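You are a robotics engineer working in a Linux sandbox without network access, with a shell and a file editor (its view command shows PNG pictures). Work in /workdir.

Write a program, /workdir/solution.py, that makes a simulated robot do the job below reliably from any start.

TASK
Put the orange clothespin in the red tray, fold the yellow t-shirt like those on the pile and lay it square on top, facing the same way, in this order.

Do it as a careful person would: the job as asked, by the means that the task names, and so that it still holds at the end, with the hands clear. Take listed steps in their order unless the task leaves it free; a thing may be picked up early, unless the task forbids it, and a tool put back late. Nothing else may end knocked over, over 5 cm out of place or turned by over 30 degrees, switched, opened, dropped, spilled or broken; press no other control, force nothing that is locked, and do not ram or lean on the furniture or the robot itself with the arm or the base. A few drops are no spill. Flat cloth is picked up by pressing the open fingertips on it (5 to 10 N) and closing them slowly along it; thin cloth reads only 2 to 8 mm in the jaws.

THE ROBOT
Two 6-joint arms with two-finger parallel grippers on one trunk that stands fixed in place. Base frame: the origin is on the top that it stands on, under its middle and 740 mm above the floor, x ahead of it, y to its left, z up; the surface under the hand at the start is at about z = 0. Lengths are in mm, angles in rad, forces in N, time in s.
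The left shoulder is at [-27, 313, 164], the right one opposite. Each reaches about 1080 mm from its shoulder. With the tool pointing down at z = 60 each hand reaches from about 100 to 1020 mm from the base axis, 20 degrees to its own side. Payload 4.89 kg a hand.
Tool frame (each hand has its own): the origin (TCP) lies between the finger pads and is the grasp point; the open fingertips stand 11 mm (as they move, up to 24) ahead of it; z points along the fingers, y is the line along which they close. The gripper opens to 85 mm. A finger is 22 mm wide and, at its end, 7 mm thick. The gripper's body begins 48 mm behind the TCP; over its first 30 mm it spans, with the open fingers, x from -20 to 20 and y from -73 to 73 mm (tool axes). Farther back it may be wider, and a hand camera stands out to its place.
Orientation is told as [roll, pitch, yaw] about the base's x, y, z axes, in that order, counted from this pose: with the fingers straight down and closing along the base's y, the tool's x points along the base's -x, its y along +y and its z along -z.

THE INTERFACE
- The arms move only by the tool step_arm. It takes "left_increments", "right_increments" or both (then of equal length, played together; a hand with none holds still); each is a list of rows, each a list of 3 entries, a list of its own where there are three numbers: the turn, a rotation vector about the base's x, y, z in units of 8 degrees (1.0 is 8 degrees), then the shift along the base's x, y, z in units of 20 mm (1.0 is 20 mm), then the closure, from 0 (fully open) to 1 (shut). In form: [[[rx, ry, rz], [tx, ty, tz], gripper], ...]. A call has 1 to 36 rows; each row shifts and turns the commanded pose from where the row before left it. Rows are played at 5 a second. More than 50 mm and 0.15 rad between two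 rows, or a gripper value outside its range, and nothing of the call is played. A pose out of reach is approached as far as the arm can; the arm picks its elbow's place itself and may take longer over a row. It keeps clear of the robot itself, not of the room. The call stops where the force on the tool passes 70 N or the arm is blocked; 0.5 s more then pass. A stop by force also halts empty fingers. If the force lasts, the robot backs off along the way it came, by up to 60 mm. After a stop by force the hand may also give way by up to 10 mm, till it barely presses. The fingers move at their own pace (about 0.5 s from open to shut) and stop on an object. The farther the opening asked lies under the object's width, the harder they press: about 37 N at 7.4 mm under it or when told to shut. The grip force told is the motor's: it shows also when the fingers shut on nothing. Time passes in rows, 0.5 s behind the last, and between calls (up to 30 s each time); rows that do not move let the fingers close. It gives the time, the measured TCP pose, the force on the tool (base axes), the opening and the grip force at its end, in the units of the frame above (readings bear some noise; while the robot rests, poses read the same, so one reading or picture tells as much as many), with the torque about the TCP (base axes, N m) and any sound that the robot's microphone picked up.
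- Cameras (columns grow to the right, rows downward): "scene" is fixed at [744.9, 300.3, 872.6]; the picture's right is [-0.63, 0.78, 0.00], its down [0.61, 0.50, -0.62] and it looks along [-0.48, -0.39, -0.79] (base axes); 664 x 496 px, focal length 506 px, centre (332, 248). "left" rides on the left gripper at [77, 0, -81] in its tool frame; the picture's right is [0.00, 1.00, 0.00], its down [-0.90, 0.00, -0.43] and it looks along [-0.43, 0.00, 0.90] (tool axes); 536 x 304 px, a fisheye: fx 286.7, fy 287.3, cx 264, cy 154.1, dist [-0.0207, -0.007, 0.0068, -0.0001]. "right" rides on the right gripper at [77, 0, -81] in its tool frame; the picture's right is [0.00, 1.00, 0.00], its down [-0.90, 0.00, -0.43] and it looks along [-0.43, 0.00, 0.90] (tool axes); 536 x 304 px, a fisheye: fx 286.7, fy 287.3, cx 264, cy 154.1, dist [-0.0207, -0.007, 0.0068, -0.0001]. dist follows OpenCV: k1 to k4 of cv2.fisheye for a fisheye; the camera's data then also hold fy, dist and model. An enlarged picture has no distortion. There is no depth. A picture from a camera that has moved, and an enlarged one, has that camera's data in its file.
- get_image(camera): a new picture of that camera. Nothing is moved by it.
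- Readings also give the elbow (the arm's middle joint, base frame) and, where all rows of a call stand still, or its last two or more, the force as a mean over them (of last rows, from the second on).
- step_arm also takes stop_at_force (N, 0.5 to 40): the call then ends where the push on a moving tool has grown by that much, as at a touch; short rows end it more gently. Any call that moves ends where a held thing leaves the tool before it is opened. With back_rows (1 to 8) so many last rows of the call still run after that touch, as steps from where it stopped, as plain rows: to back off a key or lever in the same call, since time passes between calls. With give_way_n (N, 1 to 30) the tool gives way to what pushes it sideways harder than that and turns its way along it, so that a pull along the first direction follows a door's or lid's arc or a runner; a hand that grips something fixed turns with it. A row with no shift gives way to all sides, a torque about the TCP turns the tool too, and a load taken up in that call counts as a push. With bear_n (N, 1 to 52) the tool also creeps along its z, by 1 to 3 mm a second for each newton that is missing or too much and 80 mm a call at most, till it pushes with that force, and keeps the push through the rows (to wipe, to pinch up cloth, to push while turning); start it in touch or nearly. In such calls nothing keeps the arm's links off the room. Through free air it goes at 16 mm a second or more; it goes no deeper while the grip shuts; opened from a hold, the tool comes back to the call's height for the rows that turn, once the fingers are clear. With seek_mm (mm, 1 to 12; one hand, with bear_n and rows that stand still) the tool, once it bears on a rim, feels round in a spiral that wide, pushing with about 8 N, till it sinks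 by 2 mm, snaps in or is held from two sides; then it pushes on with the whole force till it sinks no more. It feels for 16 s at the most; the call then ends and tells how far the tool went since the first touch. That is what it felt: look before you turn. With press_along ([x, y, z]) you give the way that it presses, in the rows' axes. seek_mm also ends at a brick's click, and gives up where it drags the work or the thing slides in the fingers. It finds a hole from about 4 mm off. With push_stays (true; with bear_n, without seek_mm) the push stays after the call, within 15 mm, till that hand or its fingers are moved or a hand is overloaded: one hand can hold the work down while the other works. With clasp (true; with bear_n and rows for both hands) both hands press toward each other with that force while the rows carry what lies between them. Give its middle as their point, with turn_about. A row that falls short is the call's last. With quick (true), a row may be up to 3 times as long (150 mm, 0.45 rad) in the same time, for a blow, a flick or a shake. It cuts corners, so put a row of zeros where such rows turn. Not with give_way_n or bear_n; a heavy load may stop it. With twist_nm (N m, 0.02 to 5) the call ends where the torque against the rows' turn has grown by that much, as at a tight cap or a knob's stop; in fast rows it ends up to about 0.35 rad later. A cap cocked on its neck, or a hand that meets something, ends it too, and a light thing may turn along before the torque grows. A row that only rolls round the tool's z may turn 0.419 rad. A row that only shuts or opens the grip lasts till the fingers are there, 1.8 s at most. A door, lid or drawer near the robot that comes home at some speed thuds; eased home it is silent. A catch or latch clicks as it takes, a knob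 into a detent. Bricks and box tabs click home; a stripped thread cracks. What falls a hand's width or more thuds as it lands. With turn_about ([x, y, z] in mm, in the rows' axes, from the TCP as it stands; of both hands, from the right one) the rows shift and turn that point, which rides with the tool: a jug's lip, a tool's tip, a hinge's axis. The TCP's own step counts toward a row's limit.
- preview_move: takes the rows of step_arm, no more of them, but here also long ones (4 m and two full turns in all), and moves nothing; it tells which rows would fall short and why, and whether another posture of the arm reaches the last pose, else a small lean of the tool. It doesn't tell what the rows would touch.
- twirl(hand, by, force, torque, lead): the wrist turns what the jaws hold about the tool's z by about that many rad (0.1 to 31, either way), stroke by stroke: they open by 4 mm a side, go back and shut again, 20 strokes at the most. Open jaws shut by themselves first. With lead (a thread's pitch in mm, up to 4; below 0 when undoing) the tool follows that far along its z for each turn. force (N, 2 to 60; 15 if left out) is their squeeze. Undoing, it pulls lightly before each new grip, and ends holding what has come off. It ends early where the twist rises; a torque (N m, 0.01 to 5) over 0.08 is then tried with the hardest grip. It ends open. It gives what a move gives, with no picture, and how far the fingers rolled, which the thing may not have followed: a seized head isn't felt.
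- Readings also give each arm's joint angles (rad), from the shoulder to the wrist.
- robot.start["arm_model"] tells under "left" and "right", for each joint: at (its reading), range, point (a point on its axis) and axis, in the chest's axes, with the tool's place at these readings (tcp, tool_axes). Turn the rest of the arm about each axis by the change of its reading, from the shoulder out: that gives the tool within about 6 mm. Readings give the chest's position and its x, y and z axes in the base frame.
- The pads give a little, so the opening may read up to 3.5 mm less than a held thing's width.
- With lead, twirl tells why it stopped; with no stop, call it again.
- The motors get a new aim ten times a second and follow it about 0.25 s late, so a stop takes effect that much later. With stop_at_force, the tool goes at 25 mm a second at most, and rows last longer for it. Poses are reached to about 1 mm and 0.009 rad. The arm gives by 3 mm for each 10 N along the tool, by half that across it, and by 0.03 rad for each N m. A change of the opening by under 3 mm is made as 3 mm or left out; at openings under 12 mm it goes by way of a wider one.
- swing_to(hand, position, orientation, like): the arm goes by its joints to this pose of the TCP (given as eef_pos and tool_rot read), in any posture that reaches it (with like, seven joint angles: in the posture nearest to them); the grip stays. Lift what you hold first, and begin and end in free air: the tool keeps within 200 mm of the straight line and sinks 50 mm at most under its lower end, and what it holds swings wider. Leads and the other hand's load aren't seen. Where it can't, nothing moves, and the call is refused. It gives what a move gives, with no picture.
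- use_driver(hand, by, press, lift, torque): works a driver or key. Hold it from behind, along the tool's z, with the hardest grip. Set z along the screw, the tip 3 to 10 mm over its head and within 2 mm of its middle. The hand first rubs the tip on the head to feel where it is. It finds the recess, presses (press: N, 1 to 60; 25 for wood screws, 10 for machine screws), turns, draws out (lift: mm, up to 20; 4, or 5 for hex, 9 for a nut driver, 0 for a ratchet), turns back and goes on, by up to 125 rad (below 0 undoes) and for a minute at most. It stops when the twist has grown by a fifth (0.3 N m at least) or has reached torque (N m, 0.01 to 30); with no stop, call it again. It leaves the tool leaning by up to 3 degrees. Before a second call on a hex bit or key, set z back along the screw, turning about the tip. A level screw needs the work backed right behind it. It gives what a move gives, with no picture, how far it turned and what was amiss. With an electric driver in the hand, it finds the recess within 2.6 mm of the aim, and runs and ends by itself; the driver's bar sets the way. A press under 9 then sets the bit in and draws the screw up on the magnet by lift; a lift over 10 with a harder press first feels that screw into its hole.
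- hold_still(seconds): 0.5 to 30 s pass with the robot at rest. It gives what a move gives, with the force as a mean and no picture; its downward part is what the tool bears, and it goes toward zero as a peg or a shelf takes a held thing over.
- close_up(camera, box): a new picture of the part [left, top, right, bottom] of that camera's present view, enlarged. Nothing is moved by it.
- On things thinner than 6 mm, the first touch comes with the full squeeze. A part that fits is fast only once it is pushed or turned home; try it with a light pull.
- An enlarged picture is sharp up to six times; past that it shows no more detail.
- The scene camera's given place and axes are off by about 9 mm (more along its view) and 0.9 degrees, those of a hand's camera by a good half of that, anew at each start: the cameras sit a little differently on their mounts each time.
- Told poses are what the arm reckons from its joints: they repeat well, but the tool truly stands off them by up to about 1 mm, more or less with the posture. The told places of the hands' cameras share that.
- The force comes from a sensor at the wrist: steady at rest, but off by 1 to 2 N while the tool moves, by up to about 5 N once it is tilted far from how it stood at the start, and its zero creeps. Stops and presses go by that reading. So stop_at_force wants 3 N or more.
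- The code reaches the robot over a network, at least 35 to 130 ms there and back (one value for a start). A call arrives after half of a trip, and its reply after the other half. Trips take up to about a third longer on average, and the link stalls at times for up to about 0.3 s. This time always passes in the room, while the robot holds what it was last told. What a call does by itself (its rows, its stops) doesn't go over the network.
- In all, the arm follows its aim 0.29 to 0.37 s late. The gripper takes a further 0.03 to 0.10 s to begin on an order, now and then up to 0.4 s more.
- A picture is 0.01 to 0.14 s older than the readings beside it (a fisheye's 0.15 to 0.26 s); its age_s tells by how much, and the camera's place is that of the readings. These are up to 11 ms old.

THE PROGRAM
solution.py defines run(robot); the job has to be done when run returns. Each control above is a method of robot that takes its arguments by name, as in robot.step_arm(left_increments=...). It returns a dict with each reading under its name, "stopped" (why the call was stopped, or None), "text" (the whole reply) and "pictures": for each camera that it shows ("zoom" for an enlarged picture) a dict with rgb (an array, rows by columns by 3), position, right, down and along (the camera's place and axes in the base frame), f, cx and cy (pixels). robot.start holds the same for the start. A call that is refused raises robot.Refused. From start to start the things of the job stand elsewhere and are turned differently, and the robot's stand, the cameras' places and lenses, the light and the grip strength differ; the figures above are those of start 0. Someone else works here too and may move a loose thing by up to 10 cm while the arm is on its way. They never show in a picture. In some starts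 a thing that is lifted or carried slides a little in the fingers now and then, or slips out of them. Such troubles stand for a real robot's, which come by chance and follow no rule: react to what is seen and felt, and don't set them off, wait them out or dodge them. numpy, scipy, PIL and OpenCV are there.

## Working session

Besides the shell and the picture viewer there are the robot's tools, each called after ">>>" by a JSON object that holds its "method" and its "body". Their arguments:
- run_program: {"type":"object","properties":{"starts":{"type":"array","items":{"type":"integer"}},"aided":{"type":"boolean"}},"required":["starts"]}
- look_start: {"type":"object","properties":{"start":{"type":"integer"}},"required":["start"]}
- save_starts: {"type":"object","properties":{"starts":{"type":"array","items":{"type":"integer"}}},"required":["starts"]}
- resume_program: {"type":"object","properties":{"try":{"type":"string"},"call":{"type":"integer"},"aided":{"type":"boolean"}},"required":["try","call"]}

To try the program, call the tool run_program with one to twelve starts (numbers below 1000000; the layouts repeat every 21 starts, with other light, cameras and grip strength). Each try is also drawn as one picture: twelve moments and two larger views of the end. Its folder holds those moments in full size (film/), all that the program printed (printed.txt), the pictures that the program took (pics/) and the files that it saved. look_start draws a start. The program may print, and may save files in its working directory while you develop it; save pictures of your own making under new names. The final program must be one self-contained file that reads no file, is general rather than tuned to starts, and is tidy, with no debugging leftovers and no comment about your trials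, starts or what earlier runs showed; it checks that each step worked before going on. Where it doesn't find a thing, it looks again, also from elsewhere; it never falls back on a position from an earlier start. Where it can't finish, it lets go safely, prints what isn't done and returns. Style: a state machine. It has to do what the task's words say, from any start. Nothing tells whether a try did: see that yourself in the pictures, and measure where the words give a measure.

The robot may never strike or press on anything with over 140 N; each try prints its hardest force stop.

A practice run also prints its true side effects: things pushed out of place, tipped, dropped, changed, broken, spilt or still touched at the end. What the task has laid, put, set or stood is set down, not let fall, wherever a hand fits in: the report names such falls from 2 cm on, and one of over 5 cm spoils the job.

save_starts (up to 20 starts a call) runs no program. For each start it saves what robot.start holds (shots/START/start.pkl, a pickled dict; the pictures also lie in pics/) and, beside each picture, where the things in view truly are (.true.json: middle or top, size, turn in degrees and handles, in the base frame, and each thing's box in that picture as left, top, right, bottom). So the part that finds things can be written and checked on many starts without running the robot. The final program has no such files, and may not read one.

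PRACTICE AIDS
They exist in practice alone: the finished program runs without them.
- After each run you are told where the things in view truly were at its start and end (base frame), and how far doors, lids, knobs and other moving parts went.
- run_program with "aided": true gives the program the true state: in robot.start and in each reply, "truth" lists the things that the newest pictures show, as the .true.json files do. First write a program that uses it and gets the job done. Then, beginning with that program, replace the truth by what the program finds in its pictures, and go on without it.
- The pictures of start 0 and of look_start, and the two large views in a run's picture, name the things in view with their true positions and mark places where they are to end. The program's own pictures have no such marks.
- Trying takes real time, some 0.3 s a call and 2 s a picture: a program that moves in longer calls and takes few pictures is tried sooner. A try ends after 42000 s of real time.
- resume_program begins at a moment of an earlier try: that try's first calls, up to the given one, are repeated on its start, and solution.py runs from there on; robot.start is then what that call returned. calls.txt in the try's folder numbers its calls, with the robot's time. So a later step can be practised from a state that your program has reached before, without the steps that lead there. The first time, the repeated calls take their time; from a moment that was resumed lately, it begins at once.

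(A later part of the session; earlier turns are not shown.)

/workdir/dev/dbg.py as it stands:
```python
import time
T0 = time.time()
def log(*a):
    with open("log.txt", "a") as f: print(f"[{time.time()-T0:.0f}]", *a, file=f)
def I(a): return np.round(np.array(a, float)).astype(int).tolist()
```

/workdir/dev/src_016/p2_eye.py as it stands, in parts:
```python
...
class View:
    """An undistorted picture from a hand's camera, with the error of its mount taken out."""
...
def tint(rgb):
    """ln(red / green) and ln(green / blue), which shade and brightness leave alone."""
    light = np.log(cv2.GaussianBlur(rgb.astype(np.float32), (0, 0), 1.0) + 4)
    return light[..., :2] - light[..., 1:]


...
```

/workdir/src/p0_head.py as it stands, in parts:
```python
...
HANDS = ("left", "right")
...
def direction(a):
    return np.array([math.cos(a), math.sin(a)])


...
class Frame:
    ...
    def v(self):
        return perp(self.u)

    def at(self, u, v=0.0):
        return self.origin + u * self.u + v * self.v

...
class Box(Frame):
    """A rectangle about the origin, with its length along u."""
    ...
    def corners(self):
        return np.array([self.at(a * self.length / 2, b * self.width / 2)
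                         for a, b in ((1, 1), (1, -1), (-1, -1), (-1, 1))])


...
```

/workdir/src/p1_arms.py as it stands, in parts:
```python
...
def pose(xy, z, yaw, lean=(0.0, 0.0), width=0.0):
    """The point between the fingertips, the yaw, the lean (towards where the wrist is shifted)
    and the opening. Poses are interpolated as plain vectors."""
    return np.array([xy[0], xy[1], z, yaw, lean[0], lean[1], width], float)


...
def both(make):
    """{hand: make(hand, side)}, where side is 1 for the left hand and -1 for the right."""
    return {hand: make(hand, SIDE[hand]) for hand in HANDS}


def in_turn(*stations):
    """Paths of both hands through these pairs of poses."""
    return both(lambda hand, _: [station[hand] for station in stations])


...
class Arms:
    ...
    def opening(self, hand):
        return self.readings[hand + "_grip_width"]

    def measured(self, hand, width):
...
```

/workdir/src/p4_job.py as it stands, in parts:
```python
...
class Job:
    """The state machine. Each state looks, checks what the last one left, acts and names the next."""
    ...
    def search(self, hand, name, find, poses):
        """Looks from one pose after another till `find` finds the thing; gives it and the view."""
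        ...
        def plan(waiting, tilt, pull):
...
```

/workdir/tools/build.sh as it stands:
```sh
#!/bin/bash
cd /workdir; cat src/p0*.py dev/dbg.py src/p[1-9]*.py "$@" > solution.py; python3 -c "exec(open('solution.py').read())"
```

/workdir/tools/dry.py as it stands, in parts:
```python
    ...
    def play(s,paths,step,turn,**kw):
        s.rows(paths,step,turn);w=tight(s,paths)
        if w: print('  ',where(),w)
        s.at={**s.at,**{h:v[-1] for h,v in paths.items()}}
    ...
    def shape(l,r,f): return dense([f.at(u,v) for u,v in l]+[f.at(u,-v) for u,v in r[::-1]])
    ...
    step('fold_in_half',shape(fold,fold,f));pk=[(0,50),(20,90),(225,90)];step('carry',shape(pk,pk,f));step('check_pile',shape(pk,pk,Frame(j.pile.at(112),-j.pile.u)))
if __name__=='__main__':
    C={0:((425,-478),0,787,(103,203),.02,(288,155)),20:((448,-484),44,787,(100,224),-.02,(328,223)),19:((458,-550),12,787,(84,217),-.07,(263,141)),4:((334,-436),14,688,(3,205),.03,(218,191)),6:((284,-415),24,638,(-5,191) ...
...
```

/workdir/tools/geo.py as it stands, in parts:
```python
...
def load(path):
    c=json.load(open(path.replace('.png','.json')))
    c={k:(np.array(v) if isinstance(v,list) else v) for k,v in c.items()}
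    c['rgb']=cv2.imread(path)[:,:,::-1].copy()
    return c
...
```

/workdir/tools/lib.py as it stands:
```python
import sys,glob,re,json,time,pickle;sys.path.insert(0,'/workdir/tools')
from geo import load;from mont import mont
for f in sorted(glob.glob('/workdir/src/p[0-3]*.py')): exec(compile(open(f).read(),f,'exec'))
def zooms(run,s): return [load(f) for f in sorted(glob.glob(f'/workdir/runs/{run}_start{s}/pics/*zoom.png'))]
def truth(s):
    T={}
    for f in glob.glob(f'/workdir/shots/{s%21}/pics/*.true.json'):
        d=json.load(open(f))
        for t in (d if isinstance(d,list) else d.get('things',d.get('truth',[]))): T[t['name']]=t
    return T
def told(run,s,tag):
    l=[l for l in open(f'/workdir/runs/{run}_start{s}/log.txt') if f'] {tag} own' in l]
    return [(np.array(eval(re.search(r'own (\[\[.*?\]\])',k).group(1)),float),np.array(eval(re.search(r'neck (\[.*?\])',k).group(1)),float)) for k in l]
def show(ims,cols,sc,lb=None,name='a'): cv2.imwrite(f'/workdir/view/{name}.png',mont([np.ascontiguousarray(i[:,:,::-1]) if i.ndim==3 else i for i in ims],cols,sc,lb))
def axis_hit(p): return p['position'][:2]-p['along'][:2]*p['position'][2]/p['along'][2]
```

```bash
cd /workdir; for s in 111 109 105 101; do echo == $s; grep -vE "mount|edge|pin |gripped|over tray|set down" runs/019_start$s/log.txt | cut -c1-420 | head -24; done
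```

```text
== 111
[88] cuffs [[223, -333], [293, -519]] holding [ 287.56 -306.15   14.27   -1.21    0.33    0.33    0.  ] [540, -220, 400]
[94] drift left [223, -333] [-1.  3.] 0.93
[150] hold [('left', 4.4, [1, 0, 4], [0.01, 0.04, 2.06, -0.0, 0.0, -0.0])]
[283] drift right [293, -519] [-6.  7.] 0.8
[682] hold [('right', 1.9, [-1, 1, 8], [0.39, -0.79, 2.22, -0.01, -0.0, -0.01])]
[830] hold [('left', 3.7, [0, -1, -1], [-0.0, 0.41, 0.32, -0.01, 0.0, -0.01]), ('right', 1.9, [0, 2, 0], [0.1, -0.15, 0.14, -0.0, -0.0, -0.0])]
[955] LAG 23.3 None {'left': ([-0.0, 1.0, -0.0], [600, 58, 65]), 'right': ([-11.0, 9.0, -18.0], [600, -458, 65])} 8, -0.0006, 1.0]]
[955] SETBACK spread a move was cut short (out of reach)
[957] LAG 95.7 stopped in row 2 (right hand): the force on the tool passed its limit at 70 N (the readings are from after the stop); the commanded pose is now the measured one {'left': ([0.0, -0.0, -72.0], [599, 59, 150]), 'right': ([-5.0, 1.0, -96.0], [589, -449, 150])} 0]]
stops so far: 1, the hardest at 70 N
stopped in row 2 (right hand): the force on the tool passed its limit at 70 N (the readings are from after the stop); the commanded pose is now the measured one
[969] cuffs [[599, 29], [584, -403]] holding [ 5.9894e+02  2.8970e+01  1.4270e+01 -1.6100e+00  1.0000e-02  3.5000e-01
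  0.0000e+00] [583, -425, 108]
[975] drift left [599, 29] [0. 1.] 0.94
[1035] hold [('left', 3.7, [-2, 0, 5], [-0.16, 0.17, 1.83, -0.0, 0.0, 0.01])]
[1105] drift right [584, -403] [ 3. -3.] 0.97
[1190] hold [('right', 3.3, [1, 2, 7], [-0.02, 0.37, 2.49, 0.0, -0.0, 0.0])]
[1284] hold [('left', 3.7, [0, 0, -1], [-0.45, -0.08, 0.01, -0.0, -0.0, 0.0]), ('right', 3.3, [0, 2, 0], [-0.64, 0.74, 0.19, -0.0, 0.0, -0.0])]
[1368] LAG 22.9 None {'left': ([-1.0, -0.0, -1.0], [600, 58, 65]), 'right': ([-12.0, 10.0, -17.0], [600, -458, 65])} 8, -0.0005, 1.0]]
stops so far: 1, the hardest at 70 N
[1368] SETBACK spread a move was cut short (out of reach)
[1369] LAG 60.5 stopped in row 3 (right hand): the force on the tool passed its limit at 330 N (the readings are from after the stop); the commanded pose is now the measured one {'left': ([0.0, -0.0, -61.0], [599, 58, 150]), 'right': ([1.0, -4.0, -56.0], [588, -448, 150])} .0002, 0.0, 1.0]]
stops so far: 2, the hardest at 330 N
stopped in row 3 (right hand): the force on the tool passed its limit at 330 N (the readings are from after the stop); the commanded pose is now the measured one
== 109
[101] cuffs [[285, -348], [326, -542]] holding [ 2.8451e+02 -3.4817e+02  1.4270e+01 -1.3600e+00  3.8000e-01  3.4000e-01
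  0.0000e+00] [540, -220, 400]
[107] drift left [285, -348] [1. 4.] 0.93
[258] hold [('left', 5.1, [1, 1, 6], [1.61, 0.09, 2.28, -0.0, -0.01, -0.0])]
[417] drift right [326, -542] [4. 2.] 0.93
[828] hold [('right', 3.7, [2, 0, 7], [0.82, -0.54, 1.49, -0.01, -0.0, 0.0])]
[973] LAG 0.8 stopped in row 12 (right hand): the held thing left the tool; the commanded pose is now the measured one {'left': ([-0.0, 1.0, -0.0], [440, 0, 400]), 'right': ([-0.0, 0.0, -0.0], [440, -400, 400])} 0]]
stopped in row 12 (right hand): the held thing left the tool; the commanded pose is now the measured one
[973] SETBACK spread a move was cut short (stopped in row 12 (right hand): the held thing left the tool; the commanded pose is now the measured one)
[1281] LAG 12.1 stopped in row 28 (left hand): the force on the tool changed by as much as was asked; the commanded pose now lies on the row's line, as far along as the tool got {'left': ([0.0, 1.0, 12.0], [440, 1, 10])} 0.0, 1.0]]
stopped in row 28 (left hand): the force on the tool changed by as much as was asked; the commanded pose now lies on the row's line, as far along as the tool got
[1376] cuffs [[470, 32], [433, -97]] holding [ 4.699e+02  3.167e+01  1.427e+01 -1.850e+00  1.000e-01  3.400e-01
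  0.000e+00] [427, -118, 108]
[1382] drift left [470, 32] [-4. -1.] 0.97
[1472] hold [('left', 7.5, [2, 2, 7], [1.85, -1.26, 3.39, 0.0, -0.01, 0.0])]
[1540] drift right [433, -97] [2. 1.] 0.98
[1752] hold [('right', 8.5, [-1, 0, 9], [-0.28, 0.87, 3.68, 0.0, 0.0, 0.0])]
[1827] LAG 2.2 stopped in row 11 (right hand): the held thing left the tool; the commanded pose is now the measured one {'left': ([1.0, -2.0, -0.0], [440, 0, 400]), 'right': ([1.0, 2.0, 0.0], [440, -400, 400])} 0]]
stopped in row 11 (right hand): the held thing left the tool; the commanded pose is now the measured one
[1827] SETBACK spread a move was cut short (stopped in row 11 (right hand): the held thing left the tool; the commanded pose is now the measured one)
[1970] LAG 4.0 stopped in row 31 (left hand): the force on the tool changed by as much as was asked; the commanded pose now lies on the row's line, as far along as the tool got {'left': ([-0.0, 1.0, 4.0], [441, -2, 10])} 0]]
stopped in row 31 (left hand): the force on the tool changed by as much as was asked; the commanded pose now lies on the row's line, as far along as the tool got
[2085] cuffs [[445, 29], [432, -128]] holding [ 4.454e+02  2.874e+01  1.427e+01 -1.660e+00  3.000e-02  3.500e-01
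  0.000e+00] [430, -150, 108]
== 105
[94] cuffs [[400, -380], [390, -578]] holding [ 4.0015e+02 -3.7953e+02  1.4270e+01 -1.6200e+00  2.0000e-02  3.5000e-01
  0.0000e+00] [389, -600, 108]
[100] drift left [400, -380] [2. 4.] 0.92
[271] hold [('left', 6.1, [1, 2, 5], [1.36, -0.62, 2.59, 0.0, -0.01, 0.0])]
[351] drift right [390, -578] [6. 2.] 0.94
[603] hold [('right', 4.4, [0, 1, 4], [0.54, 0.14, 1.87, -0.01, -0.01, 0.01])]
[731] LAG 0.9 stopped in row 12 (right hand): the held thing left the tool; the commanded pose is now the measured one {'left': ([0.0, 0.0, -0.0], [440, 0, 400]), 'right': ([1.0, 1.0, -0.0], [440, -400, 400])} 0.0, 1.0]]
stopped in row 12 (right hand): the held thing left the tool; the commanded pose is now the measured one
[731] SETBACK spread a move was cut short (stopped in row 12 (right hand): the held thing left the tool; the commanded pose is now the measured one)
[1057] LAG 9.8 stopped in row 28 (left hand): the force on the tool changed by as much as was asked; the commanded pose now lies on the row's line, as far along as the tool got {'left': ([0.0, 1.0, 10.0], [440, 0, 10])} 0]]
stopped in row 28 (left hand): the force on the tool changed by as much as was asked; the commanded pose now lies on the row's line, as far along as the tool got
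[1180] cuffs [[411, 46], [412, -99]] holding [ 4.112e+02  4.613e+01  1.427e+01 -1.560e+00 -0.000e+00  3.500e-01
  0.000e+00] [412, -121, 108]
[1186] drift left [411, 46] [-19. -20.] 0.92
[1186] SETBACK spread the t-shirt is not where it was
[1194] cuffs [[413, 32], [419, -98]] holding [ 4.130e+02  3.204e+01  1.427e+01 -1.530e+00 -1.000e-02  3.500e-01
  0.000e+00] [419, -120, 108]
[1199] drift left [413, 32] [-20. -16.] 0.91
[1199] SETBACK spread the t-shirt is not where it was
[1206] cuffs [[411, 30], [419, -99]] holding [ 4.1129e+02  3.0340e+01  1.4270e+01 -1.5100e+00 -2.0000e-02  3.5000e-01
  0.0000e+00] [421, -120, 108]
[1212] drift left [411, 30] [-20. -15.] 0.91
[1212] SETBACK spread the t-shirt is not where it was
[1219] cuffs [[411, 30], [419, -99]] holding [ 4.1147e+02  3.0380e+01  1.4270e+01 -1.5100e+00 -2.0000e-02  3.5000e-01
== 101
[81] cuffs [[427, -394], [533, -561]] holding [ 4.2736e+02 -3.9441e+02  1.4270e+01 -1.0000e+00 -1.9000e-01  3.0000e-01
  0.0000e+00] [545, -580, 108]
[86] drift left [427, -394] [1. 4.] 0.94
[155] hold [('left', 3.8, [1, -2, 4], [0.76, 0.47, 2.23, 0.0, -0.0, 0.0])]
[222] drift right [533, -561] [4. 5.] 0.95
[608] hold [('right', 3.5, [-2, 1, 7], [-0.36, -0.42, 1.27, 0.0, -0.0, 0.01])]
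[758] LAG 1.2 stopped in row 13 (right hand): the held thing left the tool; the commanded pose is now the measured one {'left': ([-0.0, -0.0, 0.0], [440, 0, 400]), 'right': ([-1.0, -0.0, 0.0], [440, -400, 400])} 0]]
stopped in row 13 (right hand): the held thing left the tool; the commanded pose is now the measured one
[758] SETBACK spread a move was cut short (stopped in row 13 (right hand): the held thing left the tool; the commanded pose is now the measured one)
[1132] LAG 4.7 stopped in row 31 (left hand): the force on the tool changed by as much as was asked; the commanded pose now lies on the row's line, as far along as the tool got {'left': ([1.0, 1.0, 4.0], [440, 0, 10])} 0]]
stopped in row 31 (left hand): the force on the tool changed by as much as was asked; the commanded pose now lies on the row's line, as far along as the tool got
[1250] cuffs [[424, 43], [429, -126]] holding [ 4.2385e+02  4.3440e+01  1.4270e+01 -1.5400e+00 -1.0000e-02  3.5000e-01
  0.0000e+00] [430, -147, 108]
[1256] drift left [424, 43] [ 19. -13.] 0.9
[1256] SETBACK spread the t-shirt is not where it was
[1264] cuffs [[430, 42], [430, -126]] holding [ 4.3035e+02  4.2040e+01  1.4270e+01 -1.5700e+00  0.0000e+00  3.5000e-01
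  0.0000e+00] [430, -148, 108]
[1270] drift left [430, 42] [ 6. -5.] 0.91
[1486] hold [('left', 3.8, [-1, -1, 6], [0.32, 0.36, 1.71, -0.0, -0.0, 0.0])]
[1529] drift right [430, -126] [0. 0.] 0.99
[1666] hold [('right', 6.3, [0, 0, 4], [0.63, 0.46, 2.58, -0.01, 0.01, 0.0])]
[1723] hold [('left', 3.8, [0, -2, -1], [0.08, -0.63, -0.77, -0.0, -0.01, 0.0]), ('right', 6.3, [0, 1, 0], [-0.25, 1.49, 0.07, -0.01, -0.01, 0.0])]
[1785] cuffs [[653, -23], [674, -431]] holding [ 6.5271e+02 -2.2870e+01  1.4270e+01 -1.5200e+00 -2.0000e-02  3.5000e-01
  0.0000e+00] [675, -453, 108]
```

```bash
cd /workdir && for s in 100 110; do echo == $s; grep -vE "mount|edge|pin |gripped|over tray|set down" runs/019_start$s/log.txt | cut -c1-330 | head -$([ $s = 100 ] && echo 14 || echo 48); done; echo; grep -H LAG runs/019_start{118,102,108,114,116,119}/log.txt | cut -c10-300
```

```text
== 100
[84] cuffs [[453, -328], [452, -525]] holding [ 4.5296e+02 -3.2840e+02  1.4270e+01 -1.5800e+00  0.0000e+00  3.5000e-01
  0.0000e+00] [452, -547, 108]
[89] drift left [453, -328] [-1.  4.] 0.93
[146] hold [('left', 4.0, [0, 0, 3], [0.18, -0.47, 1.0, -0.0, -0.0, 0.0])]
[202] drift right [452, -525] [5. 0.] 0.96
[550] hold [('right', 4.0, [0, 0, 6], [0.13, -0.42, 1.86, -0.0, -0.0, 0.01])]
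[678] hold [('left', 4.0, [0, 0, 0], [-0.21, 0.3, -0.23, 0.0, -0.0, -0.0]), ('right', 4.0, [0, -1, 0], [-0.22, 0.84, -0.01, -0.0, -0.01, 0.0])]
[808] drift left [294, -27] [-2. -1.] 0.97
[809] drift right [281, -309] [ 1. -3.] 0.98
[815] LAG 23.1 out of reach {'left': ([-14.0, 0.0, 13.0], [306, -28, -1]), 'right': ([-14.0, 1.0, 18.0], [297, -312, -1])} 0]]
[815] SETBACK lay_flat a move was cut short (out of reach)
[868] LAG 7.0 None {'right': ([-0.0, -0.0, 7.0], [283, -312, 10])} 0]]
[888] LAG 6.7 None {'left': ([-0.0, 0.0, 1.0], [292, -28, 15]), 'right': ([-0.0, 0.0, 7.0], [283, -312, 14])} 0]]
[901] LAG 6.9 None {'left': ([-0.0, 0.0, 0.0], [292, -28, 150]), 'right': ([-1.0, -0.0, 7.0], [283, -312, 150])} 0]]
== 110
[76] cuffs [[456, -386], [517, -576]] holding [ 4.5642e+02 -3.8642e+02  1.4270e+01 -1.2600e+00 -1.1000e-01  3.3000e-01
  0.0000e+00] [524, -597, 108]
[81] drift left [456, -386] [0. 3.] 0.94
[209] hold [('left', 6.4, [1, 0, 2], [0.4, 0.14, 1.2, 0.01, -0.0, 0.0])]
[272] drift right [517, -576] [0. 1.] 0.97
[371] hold [('right', 3.6, [-2, 0, 7], [-0.54, 0.06, 1.46, -0.01, 0.0, 0.01])]
[497] hold [('left', 4.4, [1, 0, -1], [-0.11, 0.26, -0.11, 0.0, 0.0, 0.0]), ('right', 3.6, [0, 1, 0], [-1.34, 0.79, -0.38, -0.01, 0.01, 0.01])]
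[642] drift left [410, -25] [1. 2.] 1.0
[643] drift right [403, -315] [-2.  0.] 0.99
[691] hold [('left', 3.2, [-2, -1, 5], [0.69, -0.62, 2.71, -0.0, -0.01, 0.0]), ('right', 3.6, [0, 0, 2], [0.76, 0.48, 3.41, -0.0, -0.01, 0.0])]
[691] place [330, -280] 52 hem [[406, -13], [399, -327]]
[771] hold [('left', 2.8, [-1, 0, 0], [-0.17, 0.36, 0.76, 0.0, -0.0, -0.0]), ('right', 3.6, [0, 0, -1], [0.06, 0.42, -0.73, 0.0, -0.0, -0.0])]
[964] flat [342, -295] 55 436
[968] side 1 [440, 157] [100, 232] ['left', 'right']
[971] drift left [465, 133] [3. 0.] 0.99
[972] drift right [222, -87] [1. 3.] 0.98
[1024] hold [('left', 3.2, [-1, 1, 6], [0.2, 0.49, 2.89, 0.01, 0.0, 0.0]), ('right', 3.2, [0, 1, 5], [-0.32, 1.16, 2.18, 0.0, -0.0, -0.0])]
[1094] folded [3.2, 2.8]
[1127] side 1 [450, 92] [100, 93] []
[1127] side -1 [431, 153] [100, 234] ['left', 'right']
[1131] drift left [699, -44] [ 1. -1.] 0.99
[1132] drift right [580, -342] [0. 3.] 0.97
[1188] hold [('left', 3.2, [0, -1, 4], [0.93, 0.13, 2.9, -0.0, -0.0, -0.0]), ('right', 3.6, [2, -2, 8], [1.39, -0.78, 2.06, -0.0, -0.01, -0.0])]
[1252] folded [3.2, 3.6]
[1279] side 1 [452, 85] [100, 92] []
[1279] side -1 [439, 86] [100, 93] []
[1283] strip [230, -1] [451, 182]
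[1287] drift left [552, 108] [ 3. -1.] 0.96
[1288] drift right [651, 24] [1. 4.] 0.97
[1329] hold [('left', 2.4, [1, 1, 6], [1.77, 0.44, 3.45, -0.01, -0.0, 0.0]), ('right', 2.0, [2, 1, 7], [1.15, 1.73, 3.52, -0.0, -0.0, -0.0])]
[1391] halved [2.0, 2.0]
[1416] LAG 50.1 out of reach {'left': ([12.0, 17.0, -46.0], [308, -239, 73]), 'right': ([4.0, 6.0, -32.0], [410, -312, 73])} 0]]
[1416] SETBACK fold_in_half a move was cut short (out of reach)
[1442] strip [126, -1] [230, 190]
[1446] drift left [420, -65] [ 3. -4.] 0.99
[1447] drift right [540, -148] [-3.  1.] 0.99
[1506] LAG 6.7 None {'left': ([3.0, 0.0, 6.0], [414, -81, 0]), 'right': ([2.0, 2.0, 6.0], [528, -159, 0])} 05, 0.0001, 1.0]]
[1506] hold [('left', 7.6, [3, 3, 14], [2.64, 0.25, 6.17, 0.0, -0.01, 0.01]), ('right', 7.6, [2, 3, 15], [2.41, 1.83, 5.98, -0.0, -0.01, -0.01])]
[1583] halved [5.2, 6.4]
[1624] package [143, 191]
[1627] strip [83, 0] [148, 193]
[1630] drift left [364, -128] [ 2. -6.] 0.98
[1630] drift right [489, -215] [-5. -3.] 0.98
[1713] LAG 10.7 None {'left': ([3.0, -0.0, 10.0], [358, -146, 0]), 'right': ([3.0, 2.0, 8.0], [476, -230, 0])} 06, 0.0003, 1.0]]
[1713] hold [('left', 6.0, [3, 6, 24], [2.98, -0.3, 10.27, 0.0, -0.01, 0.01]), ('right', 7.6, [3, 4, 21], [3.42, 2.11, 7.99, 0.0, -0.01, -0.0])]
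[1794] halved [3.2, 6.4]
[1834] package [137, 192]
[1837] strip [21, -3] [141, 194]

start118/log.txt:[1500] LAG 5.4 None {'left': ([2.0, 0.0, 5.0], [402, -87, 1]), 'right': ([1.0, 2.0, 5.0], [524, -170, 1])} 04, 0.0001, 1.0]]
start102/log.txt:[1675] LAG 5.4 None {'left': ([2.0, -0.0, 5.0], [398, -102, 1]), 'right': ([2.0, 2.0, 5.0], [514, -178, 1])} 04, 0.0001, 1.0]]
start108/log.txt:[1384] LAG 5.2 None {'left': ([1.0, -0.0, 4.0], [680, -34, -1]), 'right': ([3.0, -1.0, 4.0], [520, -305, -1])} 03, 0.0001, 1.0]]
start108/log.txt:[1665] LAG 5.6 None {'left': ([2.0, -0.0, 5.0], [396, -90, 1]), 'right': ([2.0, 2.0, 5.0], [516, -171, 1])} 04, 0.0001, 1.0]]
start114/log.txt:[1525] LAG 5.4 None {'left': ([2.0, 0.0, 5.0], [404, -107, 1]), 'right': ([2.0, 1.0, 5.0], [520, -181, 1])} 03, 0.0001, 1.0]]
start116/log.txt:[1567] LAG 5.4 None {'left': ([2.0, 1.0, 5.0], [399, -96, 1]), 'right': ([2.0, 1.0, 5.0], [510, -172, 1])} 04, 0.0001, 1.0]]
start119/log.txt:[1679] LAG 6.2 None {'left': ([3.0, -0.0, 6.0], [407, -79, 1]), 'right': ([2.0, 1.0, 4.0], [527, -162, 1])} 04, 0.0001, 1.0]]
```

```bash
cd /workdir && cat > tools/tops.py <<'E'
exec(open('/workdir/tools/lib.py').read())
def mounts(d):
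    L=open(d+'/log.txt').read();o={}
    for h in HANDS:
        m=re.findall(rf'mount {h} (\[.*?\]) \d+ \[(.*?)\]',L)[-1];o[h]=(np.array(eval(m[0])),np.array(m[1].split(),float))
    return o
if __name__=='__main__':
  ims=[];lb=[]
  for d in sorted(sum([glob.glob(f'/workdir/runs/{r}_start*') for r in sys.argv[1:]],[])):
    L=open(d+'/log.txt').read()
    if 'on pile' not in L: continue
    m=re.search(r'pile (\S+) (\[.*?\]) (\S+) (\[.*?\])',L);pile=Box(np.array(eval(m.group(2)),float),direction(math.radians(float(m.group(3)))),229,189)
    p=load(sorted(glob.glob(d+'/pics/*zoom.png'))[-1]);v=View(p,*mounts(d)['left']);pl=v.plan(62,pile.origin,160,1.0)
    im=pl.rgb.copy();c=((pile.corners()-pl.grid[0,0])[:,::-1]).round().astype(np.int32);cv2.polylines(im,[c],True,(255,0,255),1)
    ims.append(im[::-1,::-1]);lb.append(d.split('/')[-1].replace('_start',' '));print(lb[-1],re.findall(r'package.*|on pile.*',L)[-2:])
  show(ims,4,1,lb)
E
rm -f view/a.png; python3 tools/tops.py 019; grep -H edge runs/019*/log.txt | cut -c10-90
```

```text
019 102 ['package [224, 187]', 'on pile [-5, 5] 2.2 [221, 195] [-115, -98] [107, 109]']
019 108 ['package [227, 189]', 'on pile [-5, 3] 2.0 [224, 193] [-114, -94] [108, 104]']
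019 114 ['package [229, 188]', 'on pile [-7, 7] 2.9 [231, 193] [-119, -92] [110, 110]']
019 116 ['package [224, 190]', 'on pile [-4, 5] 3.1 [222, 197] [-113, -99] [109, 109]']
019 118 ['package [224, 192]', 'on pile [-5, 9] 1.9 [225, 203] [-115, -97] [108, 118]']
019 119 ['package [227, 190]', 'on pile [0, 1] 2.8 [228, 202] [-112, -104] [116, 108]']
start100/log.txt:[40] edge 571.2046369955845 pile 41.0 [100, 199] -1.8 [214, 176]
start101/log.txt:[39] edge 787.8242010513791 pile 41.0 [102, 183] 1.2 [218, 180]
start102/log.txt:[50] edge 789.1085291537223 pile 43.0 [103, 205] -1.8 [217, 179]
start105/log.txt:[38] edge 785.8803536602943 pile 41.0 [103, 203] 1.2 [216, 178]
start108/log.txt:[40] edge 788.1834060990963 pile 41.0 [102, 203] 0.6 [216, 179]
start109/log.txt:[38] edge 686.8141720546646 pile 41.0 [2, 201] 1.8 [218, 180]
start110/log.txt:[39] edge 788.1563310027682 pile 43.0 [102, 204] 1.2 [217, 179]
start111/log.txt:[45] edge 637.8195173056009 pile 41.0 [-6, 191] 10.3 [221, 183]
start114/log.txt:[39] edge 787.8662914505203 pile 43.0 [99, 180] -1.3 [218, 178]
start116/log.txt:[39] edge 787.5740456371008 pile 41.0 [100, 193] 1.2 [217, 179]
start118/log.txt:[40] edge 784.8119552701397 pile 39.0 [97, 200] 1.8 [218, 179]
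start119/log.txt:[42] edge 787.2845886266812 pile 41.0 [101, 223] -3.0 [215, 178]
```

View /workdir/view/a.png

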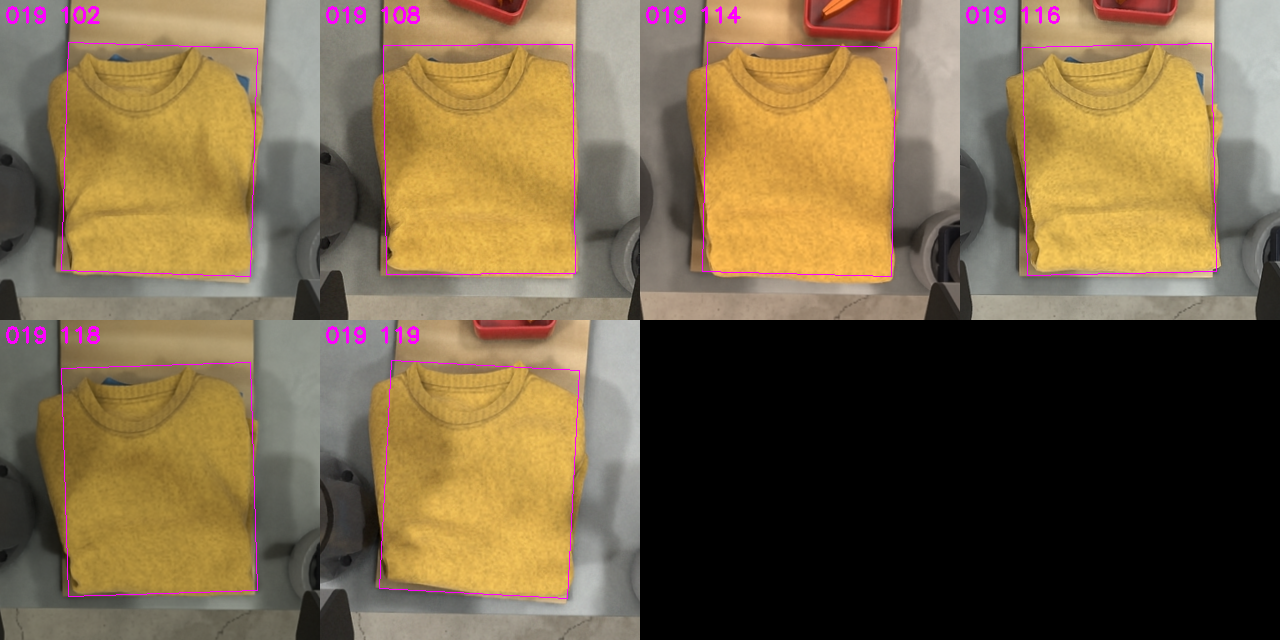

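View /workdir/runs/019_start111/film.png

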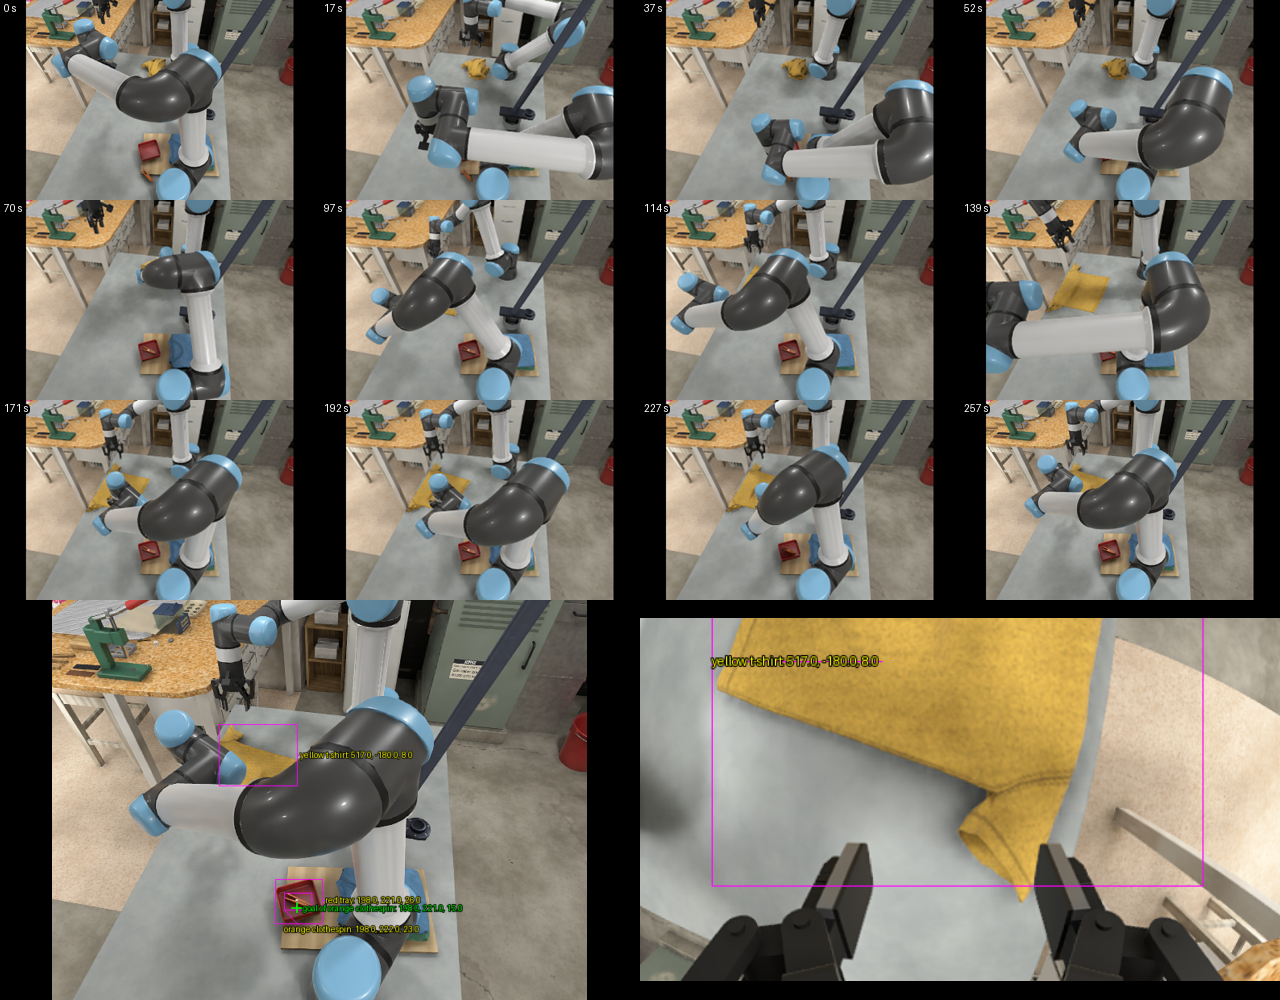

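```bash
cd /workdir && grep -H "on pile" runs/016*/log.txt | cut -c10-120; rm -f view/a.png view/b.png; python3 - <<'E'
exec(open('tools/lib.py').read())
ims=[];lb=[]
for r,s in [('019',k) for k in(102,108,114,116,118,119)]+[('016',k) for k in(1,2,7,12,19,20)]:
    d=f'runs/{r}_start{s}';p=load(d+'/pics/000_scene.png');im=cv2.imread(sorted(glob.glob(d+'/film/*.png'))[-1])[:,:,::-1]
    m=re.search(r'pile (\S+) (\[.*?\])',open(d+'/log.txt').read());c=np.array(eval(m.group(2))+[60.])
    A=np.array([p[k] for k in('right','down','along')]);q=A@(c-p['position']);x,y=p['cx']+p['f']*q[0]/q[2],p['cy']+p['f']*q[1]/q[2];h=170*p['f']/q[2]
    k=im.shape[1]/664;M=np.array([[160/h/k,0,160-160*x/h],[0,160/h/k,160-160*y/h]])
    ims.append(cv2.warpAffine(np.ascontiguousarray(im),M,(320,320),flags=cv2.INTER_CUBIC));lb.append(f'{r} {s}')
show(ims,4,1,lb)
fs=sorted(glob.glob('runs/019_start111/film/*.png'));print(fs)
show([cv2.imread(fs[5])[:,:,::-1],load('runs/019_start111/pics/000_right.png')['rgb'],load('runs/016_start6/pics/000_scene.png')['rgb'],load('shots/27/pics/000_scene.png')['rgb']],2,1,None,'b')
E
```

```text
start1/log.txt:[2951] on pile [-12, 2] -1.5 [225, 189] [-126, -97] [101, 98]
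start10/log.txt:[2863] on pile [-14, 3] 0.9 [227, 199] [-126, -101] [99, 110]
start12/log.txt:[2901] on pile [-15, 1] 0.2 [230, 183] [-130, -93] [100, 94]
start15/log.txt:[3303] on pile [-3, 0] -1.1 [230, 199] [-119, -105] [111, 104]
start18/log.txt:[2772] on pile [-11, -2] -0.4 [232, 196] [-127, -108] [105, 99]
start19/log.txt:[2989] on pile [-7, 3] 1.2 [228, 195] [-122, -97] [108, 104]
start2/log.txt:[3005] on pile [-11, 6] 3.2 [225, 186] [-122, -90] [103, 106]
start20/log.txt:[3189] on pile [-11, 5] 2.8 [226, 190] [-121, -93] [104, 106]
start4/log.txt:[2905] on pile [-13, -1] -0.9 [239, 195] [-134, -103] [105, 97]
start7/log.txt:[2770] on pile [-10, 1] 0.5 [225, 194] [-122, -100] [103, 100]
start8/log.txt:[2807] on pile [-9, 3] 2.5 [234, 201] [-123, -100] [110, 107]
['runs/019_start111/film/00_0s.png', 'runs/019_start111/film/01_17s.png', 'runs/019_start111/film/02_37s.png', 'runs/019_start111/film/03_52s.png', 'runs/019_start111/film/04_70s.png', 'runs/019_start111/film/05_97s.png', 'runs/019_start111/film/06_114s.png', 'runs/019_start111/film/07_139s.png', 'runs/019_start111/film/08_171s.png', 'runs/019_start111/film/09_192s.png', 'runs/019_start111/film/10_227s.png', 'runs/019_start111/film/11_257s.png']
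```

View /workdir/view/a.png

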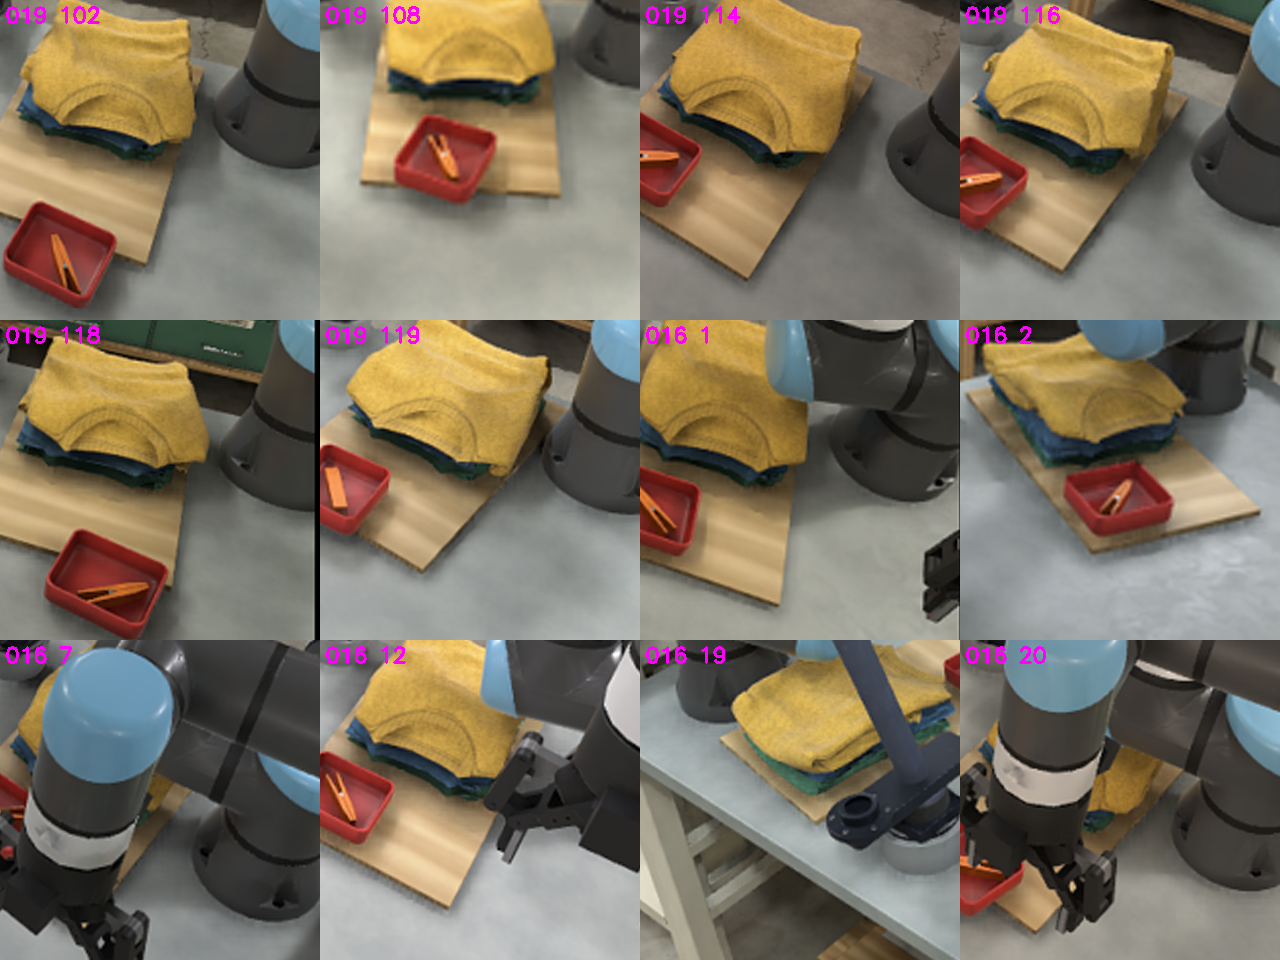

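View /workdir/view/b.png

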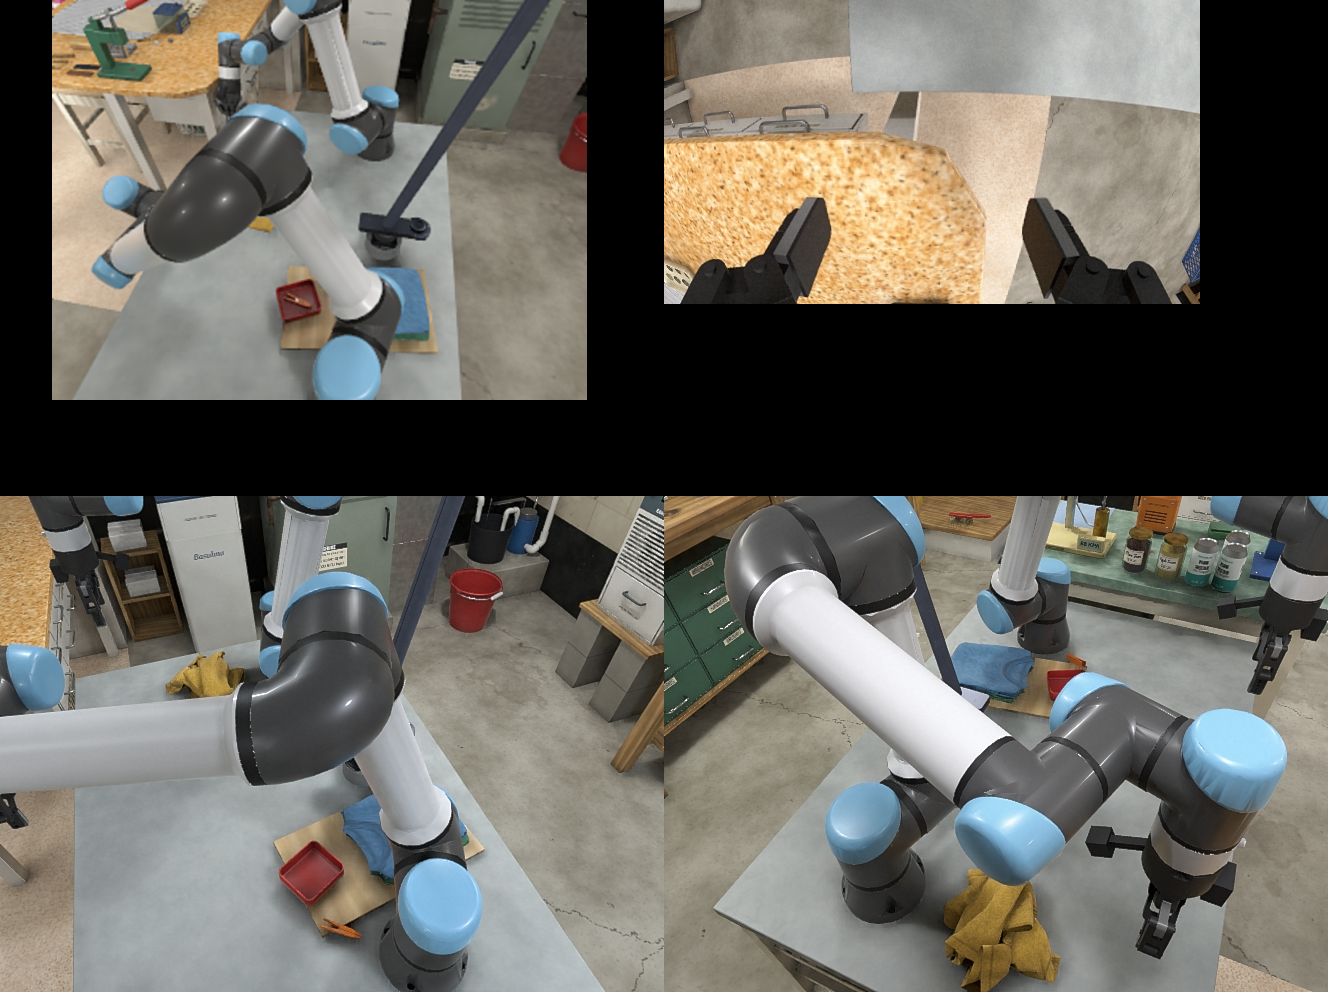

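```bash
cd /workdir && rm -f view/a.png; python3 - <<'E'
exec(open('tools/tops.py').read().split("if __name__")[0])
d='runs/019_start111';M=mounts(d)['right']
Z=zooms('019',111)
V=[View(p,*M) for p in Z if p['position'][1]<-150 and p['position'][2]>300][:14]
for v in V: print(v.position.round(),v.axes[:,2].round(2))
def grain(v,z):
    pl=v.plan(z,np.array([740.,-520]),200,1.5);l=np.log(pl.rgb.sum(2,dtype=np.float32)+10)
    f=(cv2.GaussianBlur(l,(0,0),1)-cv2.GaussianBlur(l,(0,0),2.5))*cv2.erode((pl.seen&(pl.tint[...,1]>.25)&(pl.grid[...,0]>630)).astype(np.uint8),np.ones((7,7)))
    return f/(np.linalg.norm(f)+1e-9)
U=[V[0],V[2],V[3],V[4],V[5]]
sc=[(round(float(np.linalg.norm(sum(grain(v,z) for v in U))),3),z) for z in range(0,300,5)];print(sorted(sc)[-6:])
z=max(sc)[1];ims=[]
for v in U+V[6:9]:
    pl=v.plan(z,np.array([640.,-450]),300,2);im=pl.rgb.copy();im[150]=(255,0,255);im[:,150]=(255,0,255);ims.append(im[::-1,::-1])
show(ims,4,1)
E
```

```text
[ 523. -419.  558.] [-0.  0. -1.]
[ 523. -419.  558.] [-0.  0. -1.]
[ 292. -420.  448.] [ 0.   -0.01 -1.  ]
[ 270. -576.  340.] [ 0.05  0.41 -0.91]
[ 263. -414.  318.] [ 0.09 -0.03 -1.  ]
[ 294. -266.  340.] [-0.01 -0.43 -0.9 ]
[ 267. -421.  448.] [-0.01 -0.01 -1.  ]
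[ 280. -408.  449.] [-0. -0. -1.]
[ 523. -419.  557.] [-0. -0. -1.]
[ 455. -181.  448.] [-0. -0. -1.]
[ 474. -175.  448.] [ 0.   -0.01 -1.  ]
[ 476. -172.  448.] [-0. -0. -1.]
[ 476. -168.  448.] [ 0.   -0.01 -1.  ]
[ 473. -171.  447.] [-0.    0.01 -1.  ]
[(1.0, 270), (1.0, 275), (1.0, 280), (1.0, 285), (1.0, 290), (1.0, 295)]
```

View /workdir/view/a.png

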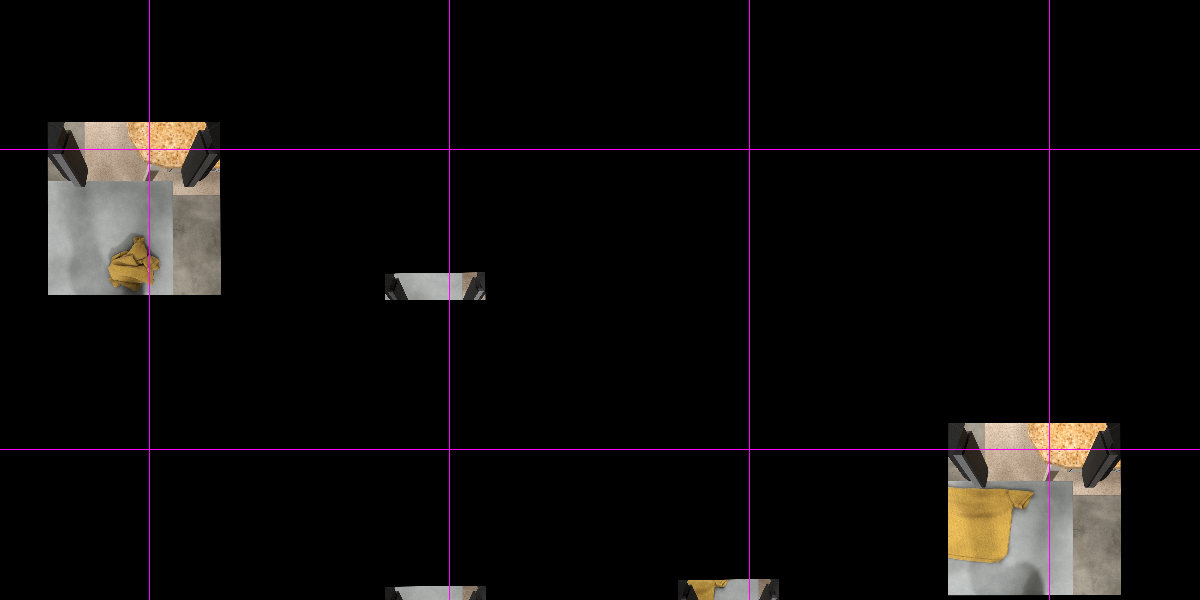

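```bash
cd /workdir; sed -n 40,58p runs/019_start105/calls.txt | tr '\n' ';'; grep -h "^.[0-9]*. hold" runs/019*/log.txt | grep -E "\[-?[0-9]+, -?[0-9]+, [2-9][0-9]\]" | cut -c1-200; cat > dev/r7.py <<'E'


def run(robot):
    job = Job(robot); arms = job.arms
    arms.at = both(lambda h, _: arms.measured(h, 0))
    def rep(tag):
        log(tag, arms.readings["t"], [(arms.opening(h), arms.readings[h + "_wrist_force"], arms.readings[h + "_finger_force"], I(arms.at[h][:3])) for h in HANDS])
    def stretched(x, z, half):
        return both(lambda _, side: pose((x, -200 + side * half), z, -math.pi / 2, (0, side * 0.45)))
    rep("start")
    for x, z, half in ((460, 200, 120), (480, 320, 140), (480, 400, 150), (480, 400, 150), (460, 400, 175), (440, 400, 200), (440, 400, 200), (400, 400, 215), (380, 390, 228)):
        t = arms.play(in_turn(stretched(x, z, half), stretched(x, z, half), stretched(x, z, half)), 48, 0.145); rep((z, half, t))
        robot.get_image(camera="scene")
        if t: break
E
tools/build.sh dev/r7.py
```

```text
40 52.3 s step_arm;41 54.2 s step_arm;42 55.4 s step_arm;43 55.5 s preview_move;44 57.5 s step_arm;45 57.6 s close_up;46 62.5 s step_arm;47 64.9 s step_arm;48 66.9 s step_arm;49 67.0 s close_up;50 69.5 s step_arm;51 71.0 s step_arm;52 71.1 s close_up;53 71.3 s preview_move;54 74.9 s step_arm;55 76.3 s step_arm;56 76.4 s close_up;57 84.8 s step_arm;58 86.4 s step_arm;[1713] hold [('left', 6.0, [3, 6, 24], [2.98, -0.3, 10.27, 0.0, -0.01, 0.01]), ('right', 7.6, [3, 4, 21], [3.42, 2.11, 7.99, 0.0, -0.01, -0.0])]
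[613] hold [('left', 3.2, [-2, 1, 8], [0.95, -0.98, 3.21, 0.0, -0.0, 0.01]), ('right', 2.8, [-5, 0, 24], [1.25, 0.35, 2.71, 0.0, -0.01, -0.0])]
```

```bash
cd /workdir && sed -n 58,72p runs/019_start105/calls.txt | tr '\n' ';'; grep -H "\[-5, 0, 24\]" runs/019*/log.txt | cut -c1-60; grep -H -A1 "drift right \[[34].., -3" runs/019*/log.txt | grep hold | cut -c10-220
```

```text
58 86.4 s step_arm;59 87.9 s step_arm;60 87.9 s close_up;61 96.1 s step_arm;62 97.2 s step_arm;63 100.3 s step_arm;64 102.8 s step_arm;65 109.0 s step_arm;66 110.0 s step_arm;67 111.7 s step_arm;68 114.3 s step_arm;69 115.7 s step_arm;70 115.8 s close_up;71 117.6 s step_arm;72 117.6 s close_up;runs/019_start118/log.txt:[613] hold [('left', 3.2, [-2, 1, 
start102/log.txt-[975] hold [('left', 2.3, [-2, 0, 8], [0.5, -0.83, 3.2, 0.0, 0.0, 0.0]), ('right', 2.7, [-4, 0, 14], [0.91, -0.16, 2.92, -0.0, -0.01, 0.0])]
start108/log.txt-[913] hold [('left', 3.2, [-3, 0, 11], [0.23, -0.89, 2.6, -0.0, 0.0, 0.0]), ('right', 2.8, [0, 0, 11], [1.34, 0.67, 3.12, 0.0, -0.01, -0.0])]
start110/log.txt-[691] hold [('left', 3.2, [-2, -1, 5], [0.69, -0.62, 2.71, -0.0, -0.01, 0.0]), ('right', 3.6, [0, 0, 2], [0.76, 0.48, 3.41, -0.0, -0.01, 0.0])]
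start114/log.txt-[683] hold [('left', 2.8, [-2, 0, 7], [0.86, -0.22, 3.6, -0.0, -0.0, 0.0]), ('right', 3.7, [0, 0, 2], [0.87, -0.21, 3.6, 0.01, -0.0, -0.0])]
start116/log.txt-[767] hold [('left', 3.2, [-3, 0, 8], [0.73, -0.63, 3.21, 0.0, -0.01, 0.01]), ('right', 3.7, [0, -1, 15], [0.49, -0.02, 3.41, -0.0, -0.01, 0.0])]
start118/log.txt-[613] hold [('left', 3.2, [-2, 1, 8], [0.95, -0.98, 3.21, 0.0, -0.0, 0.01]), ('right', 2.8, [-5, 0, 24], [1.25, 0.35, 2.71, 0.0, -0.01, -0.0])]
start119/log.txt-[903] hold [('left', 2.9, [-2, 1, 7], [-0.12, -0.71, 3.51, 0.0, -0.0, 0.01]), ('right', 3.2, [0, 1, 2], [0.46, -0.15, 3.21, 0.0, -0.0, -0.0])]
```

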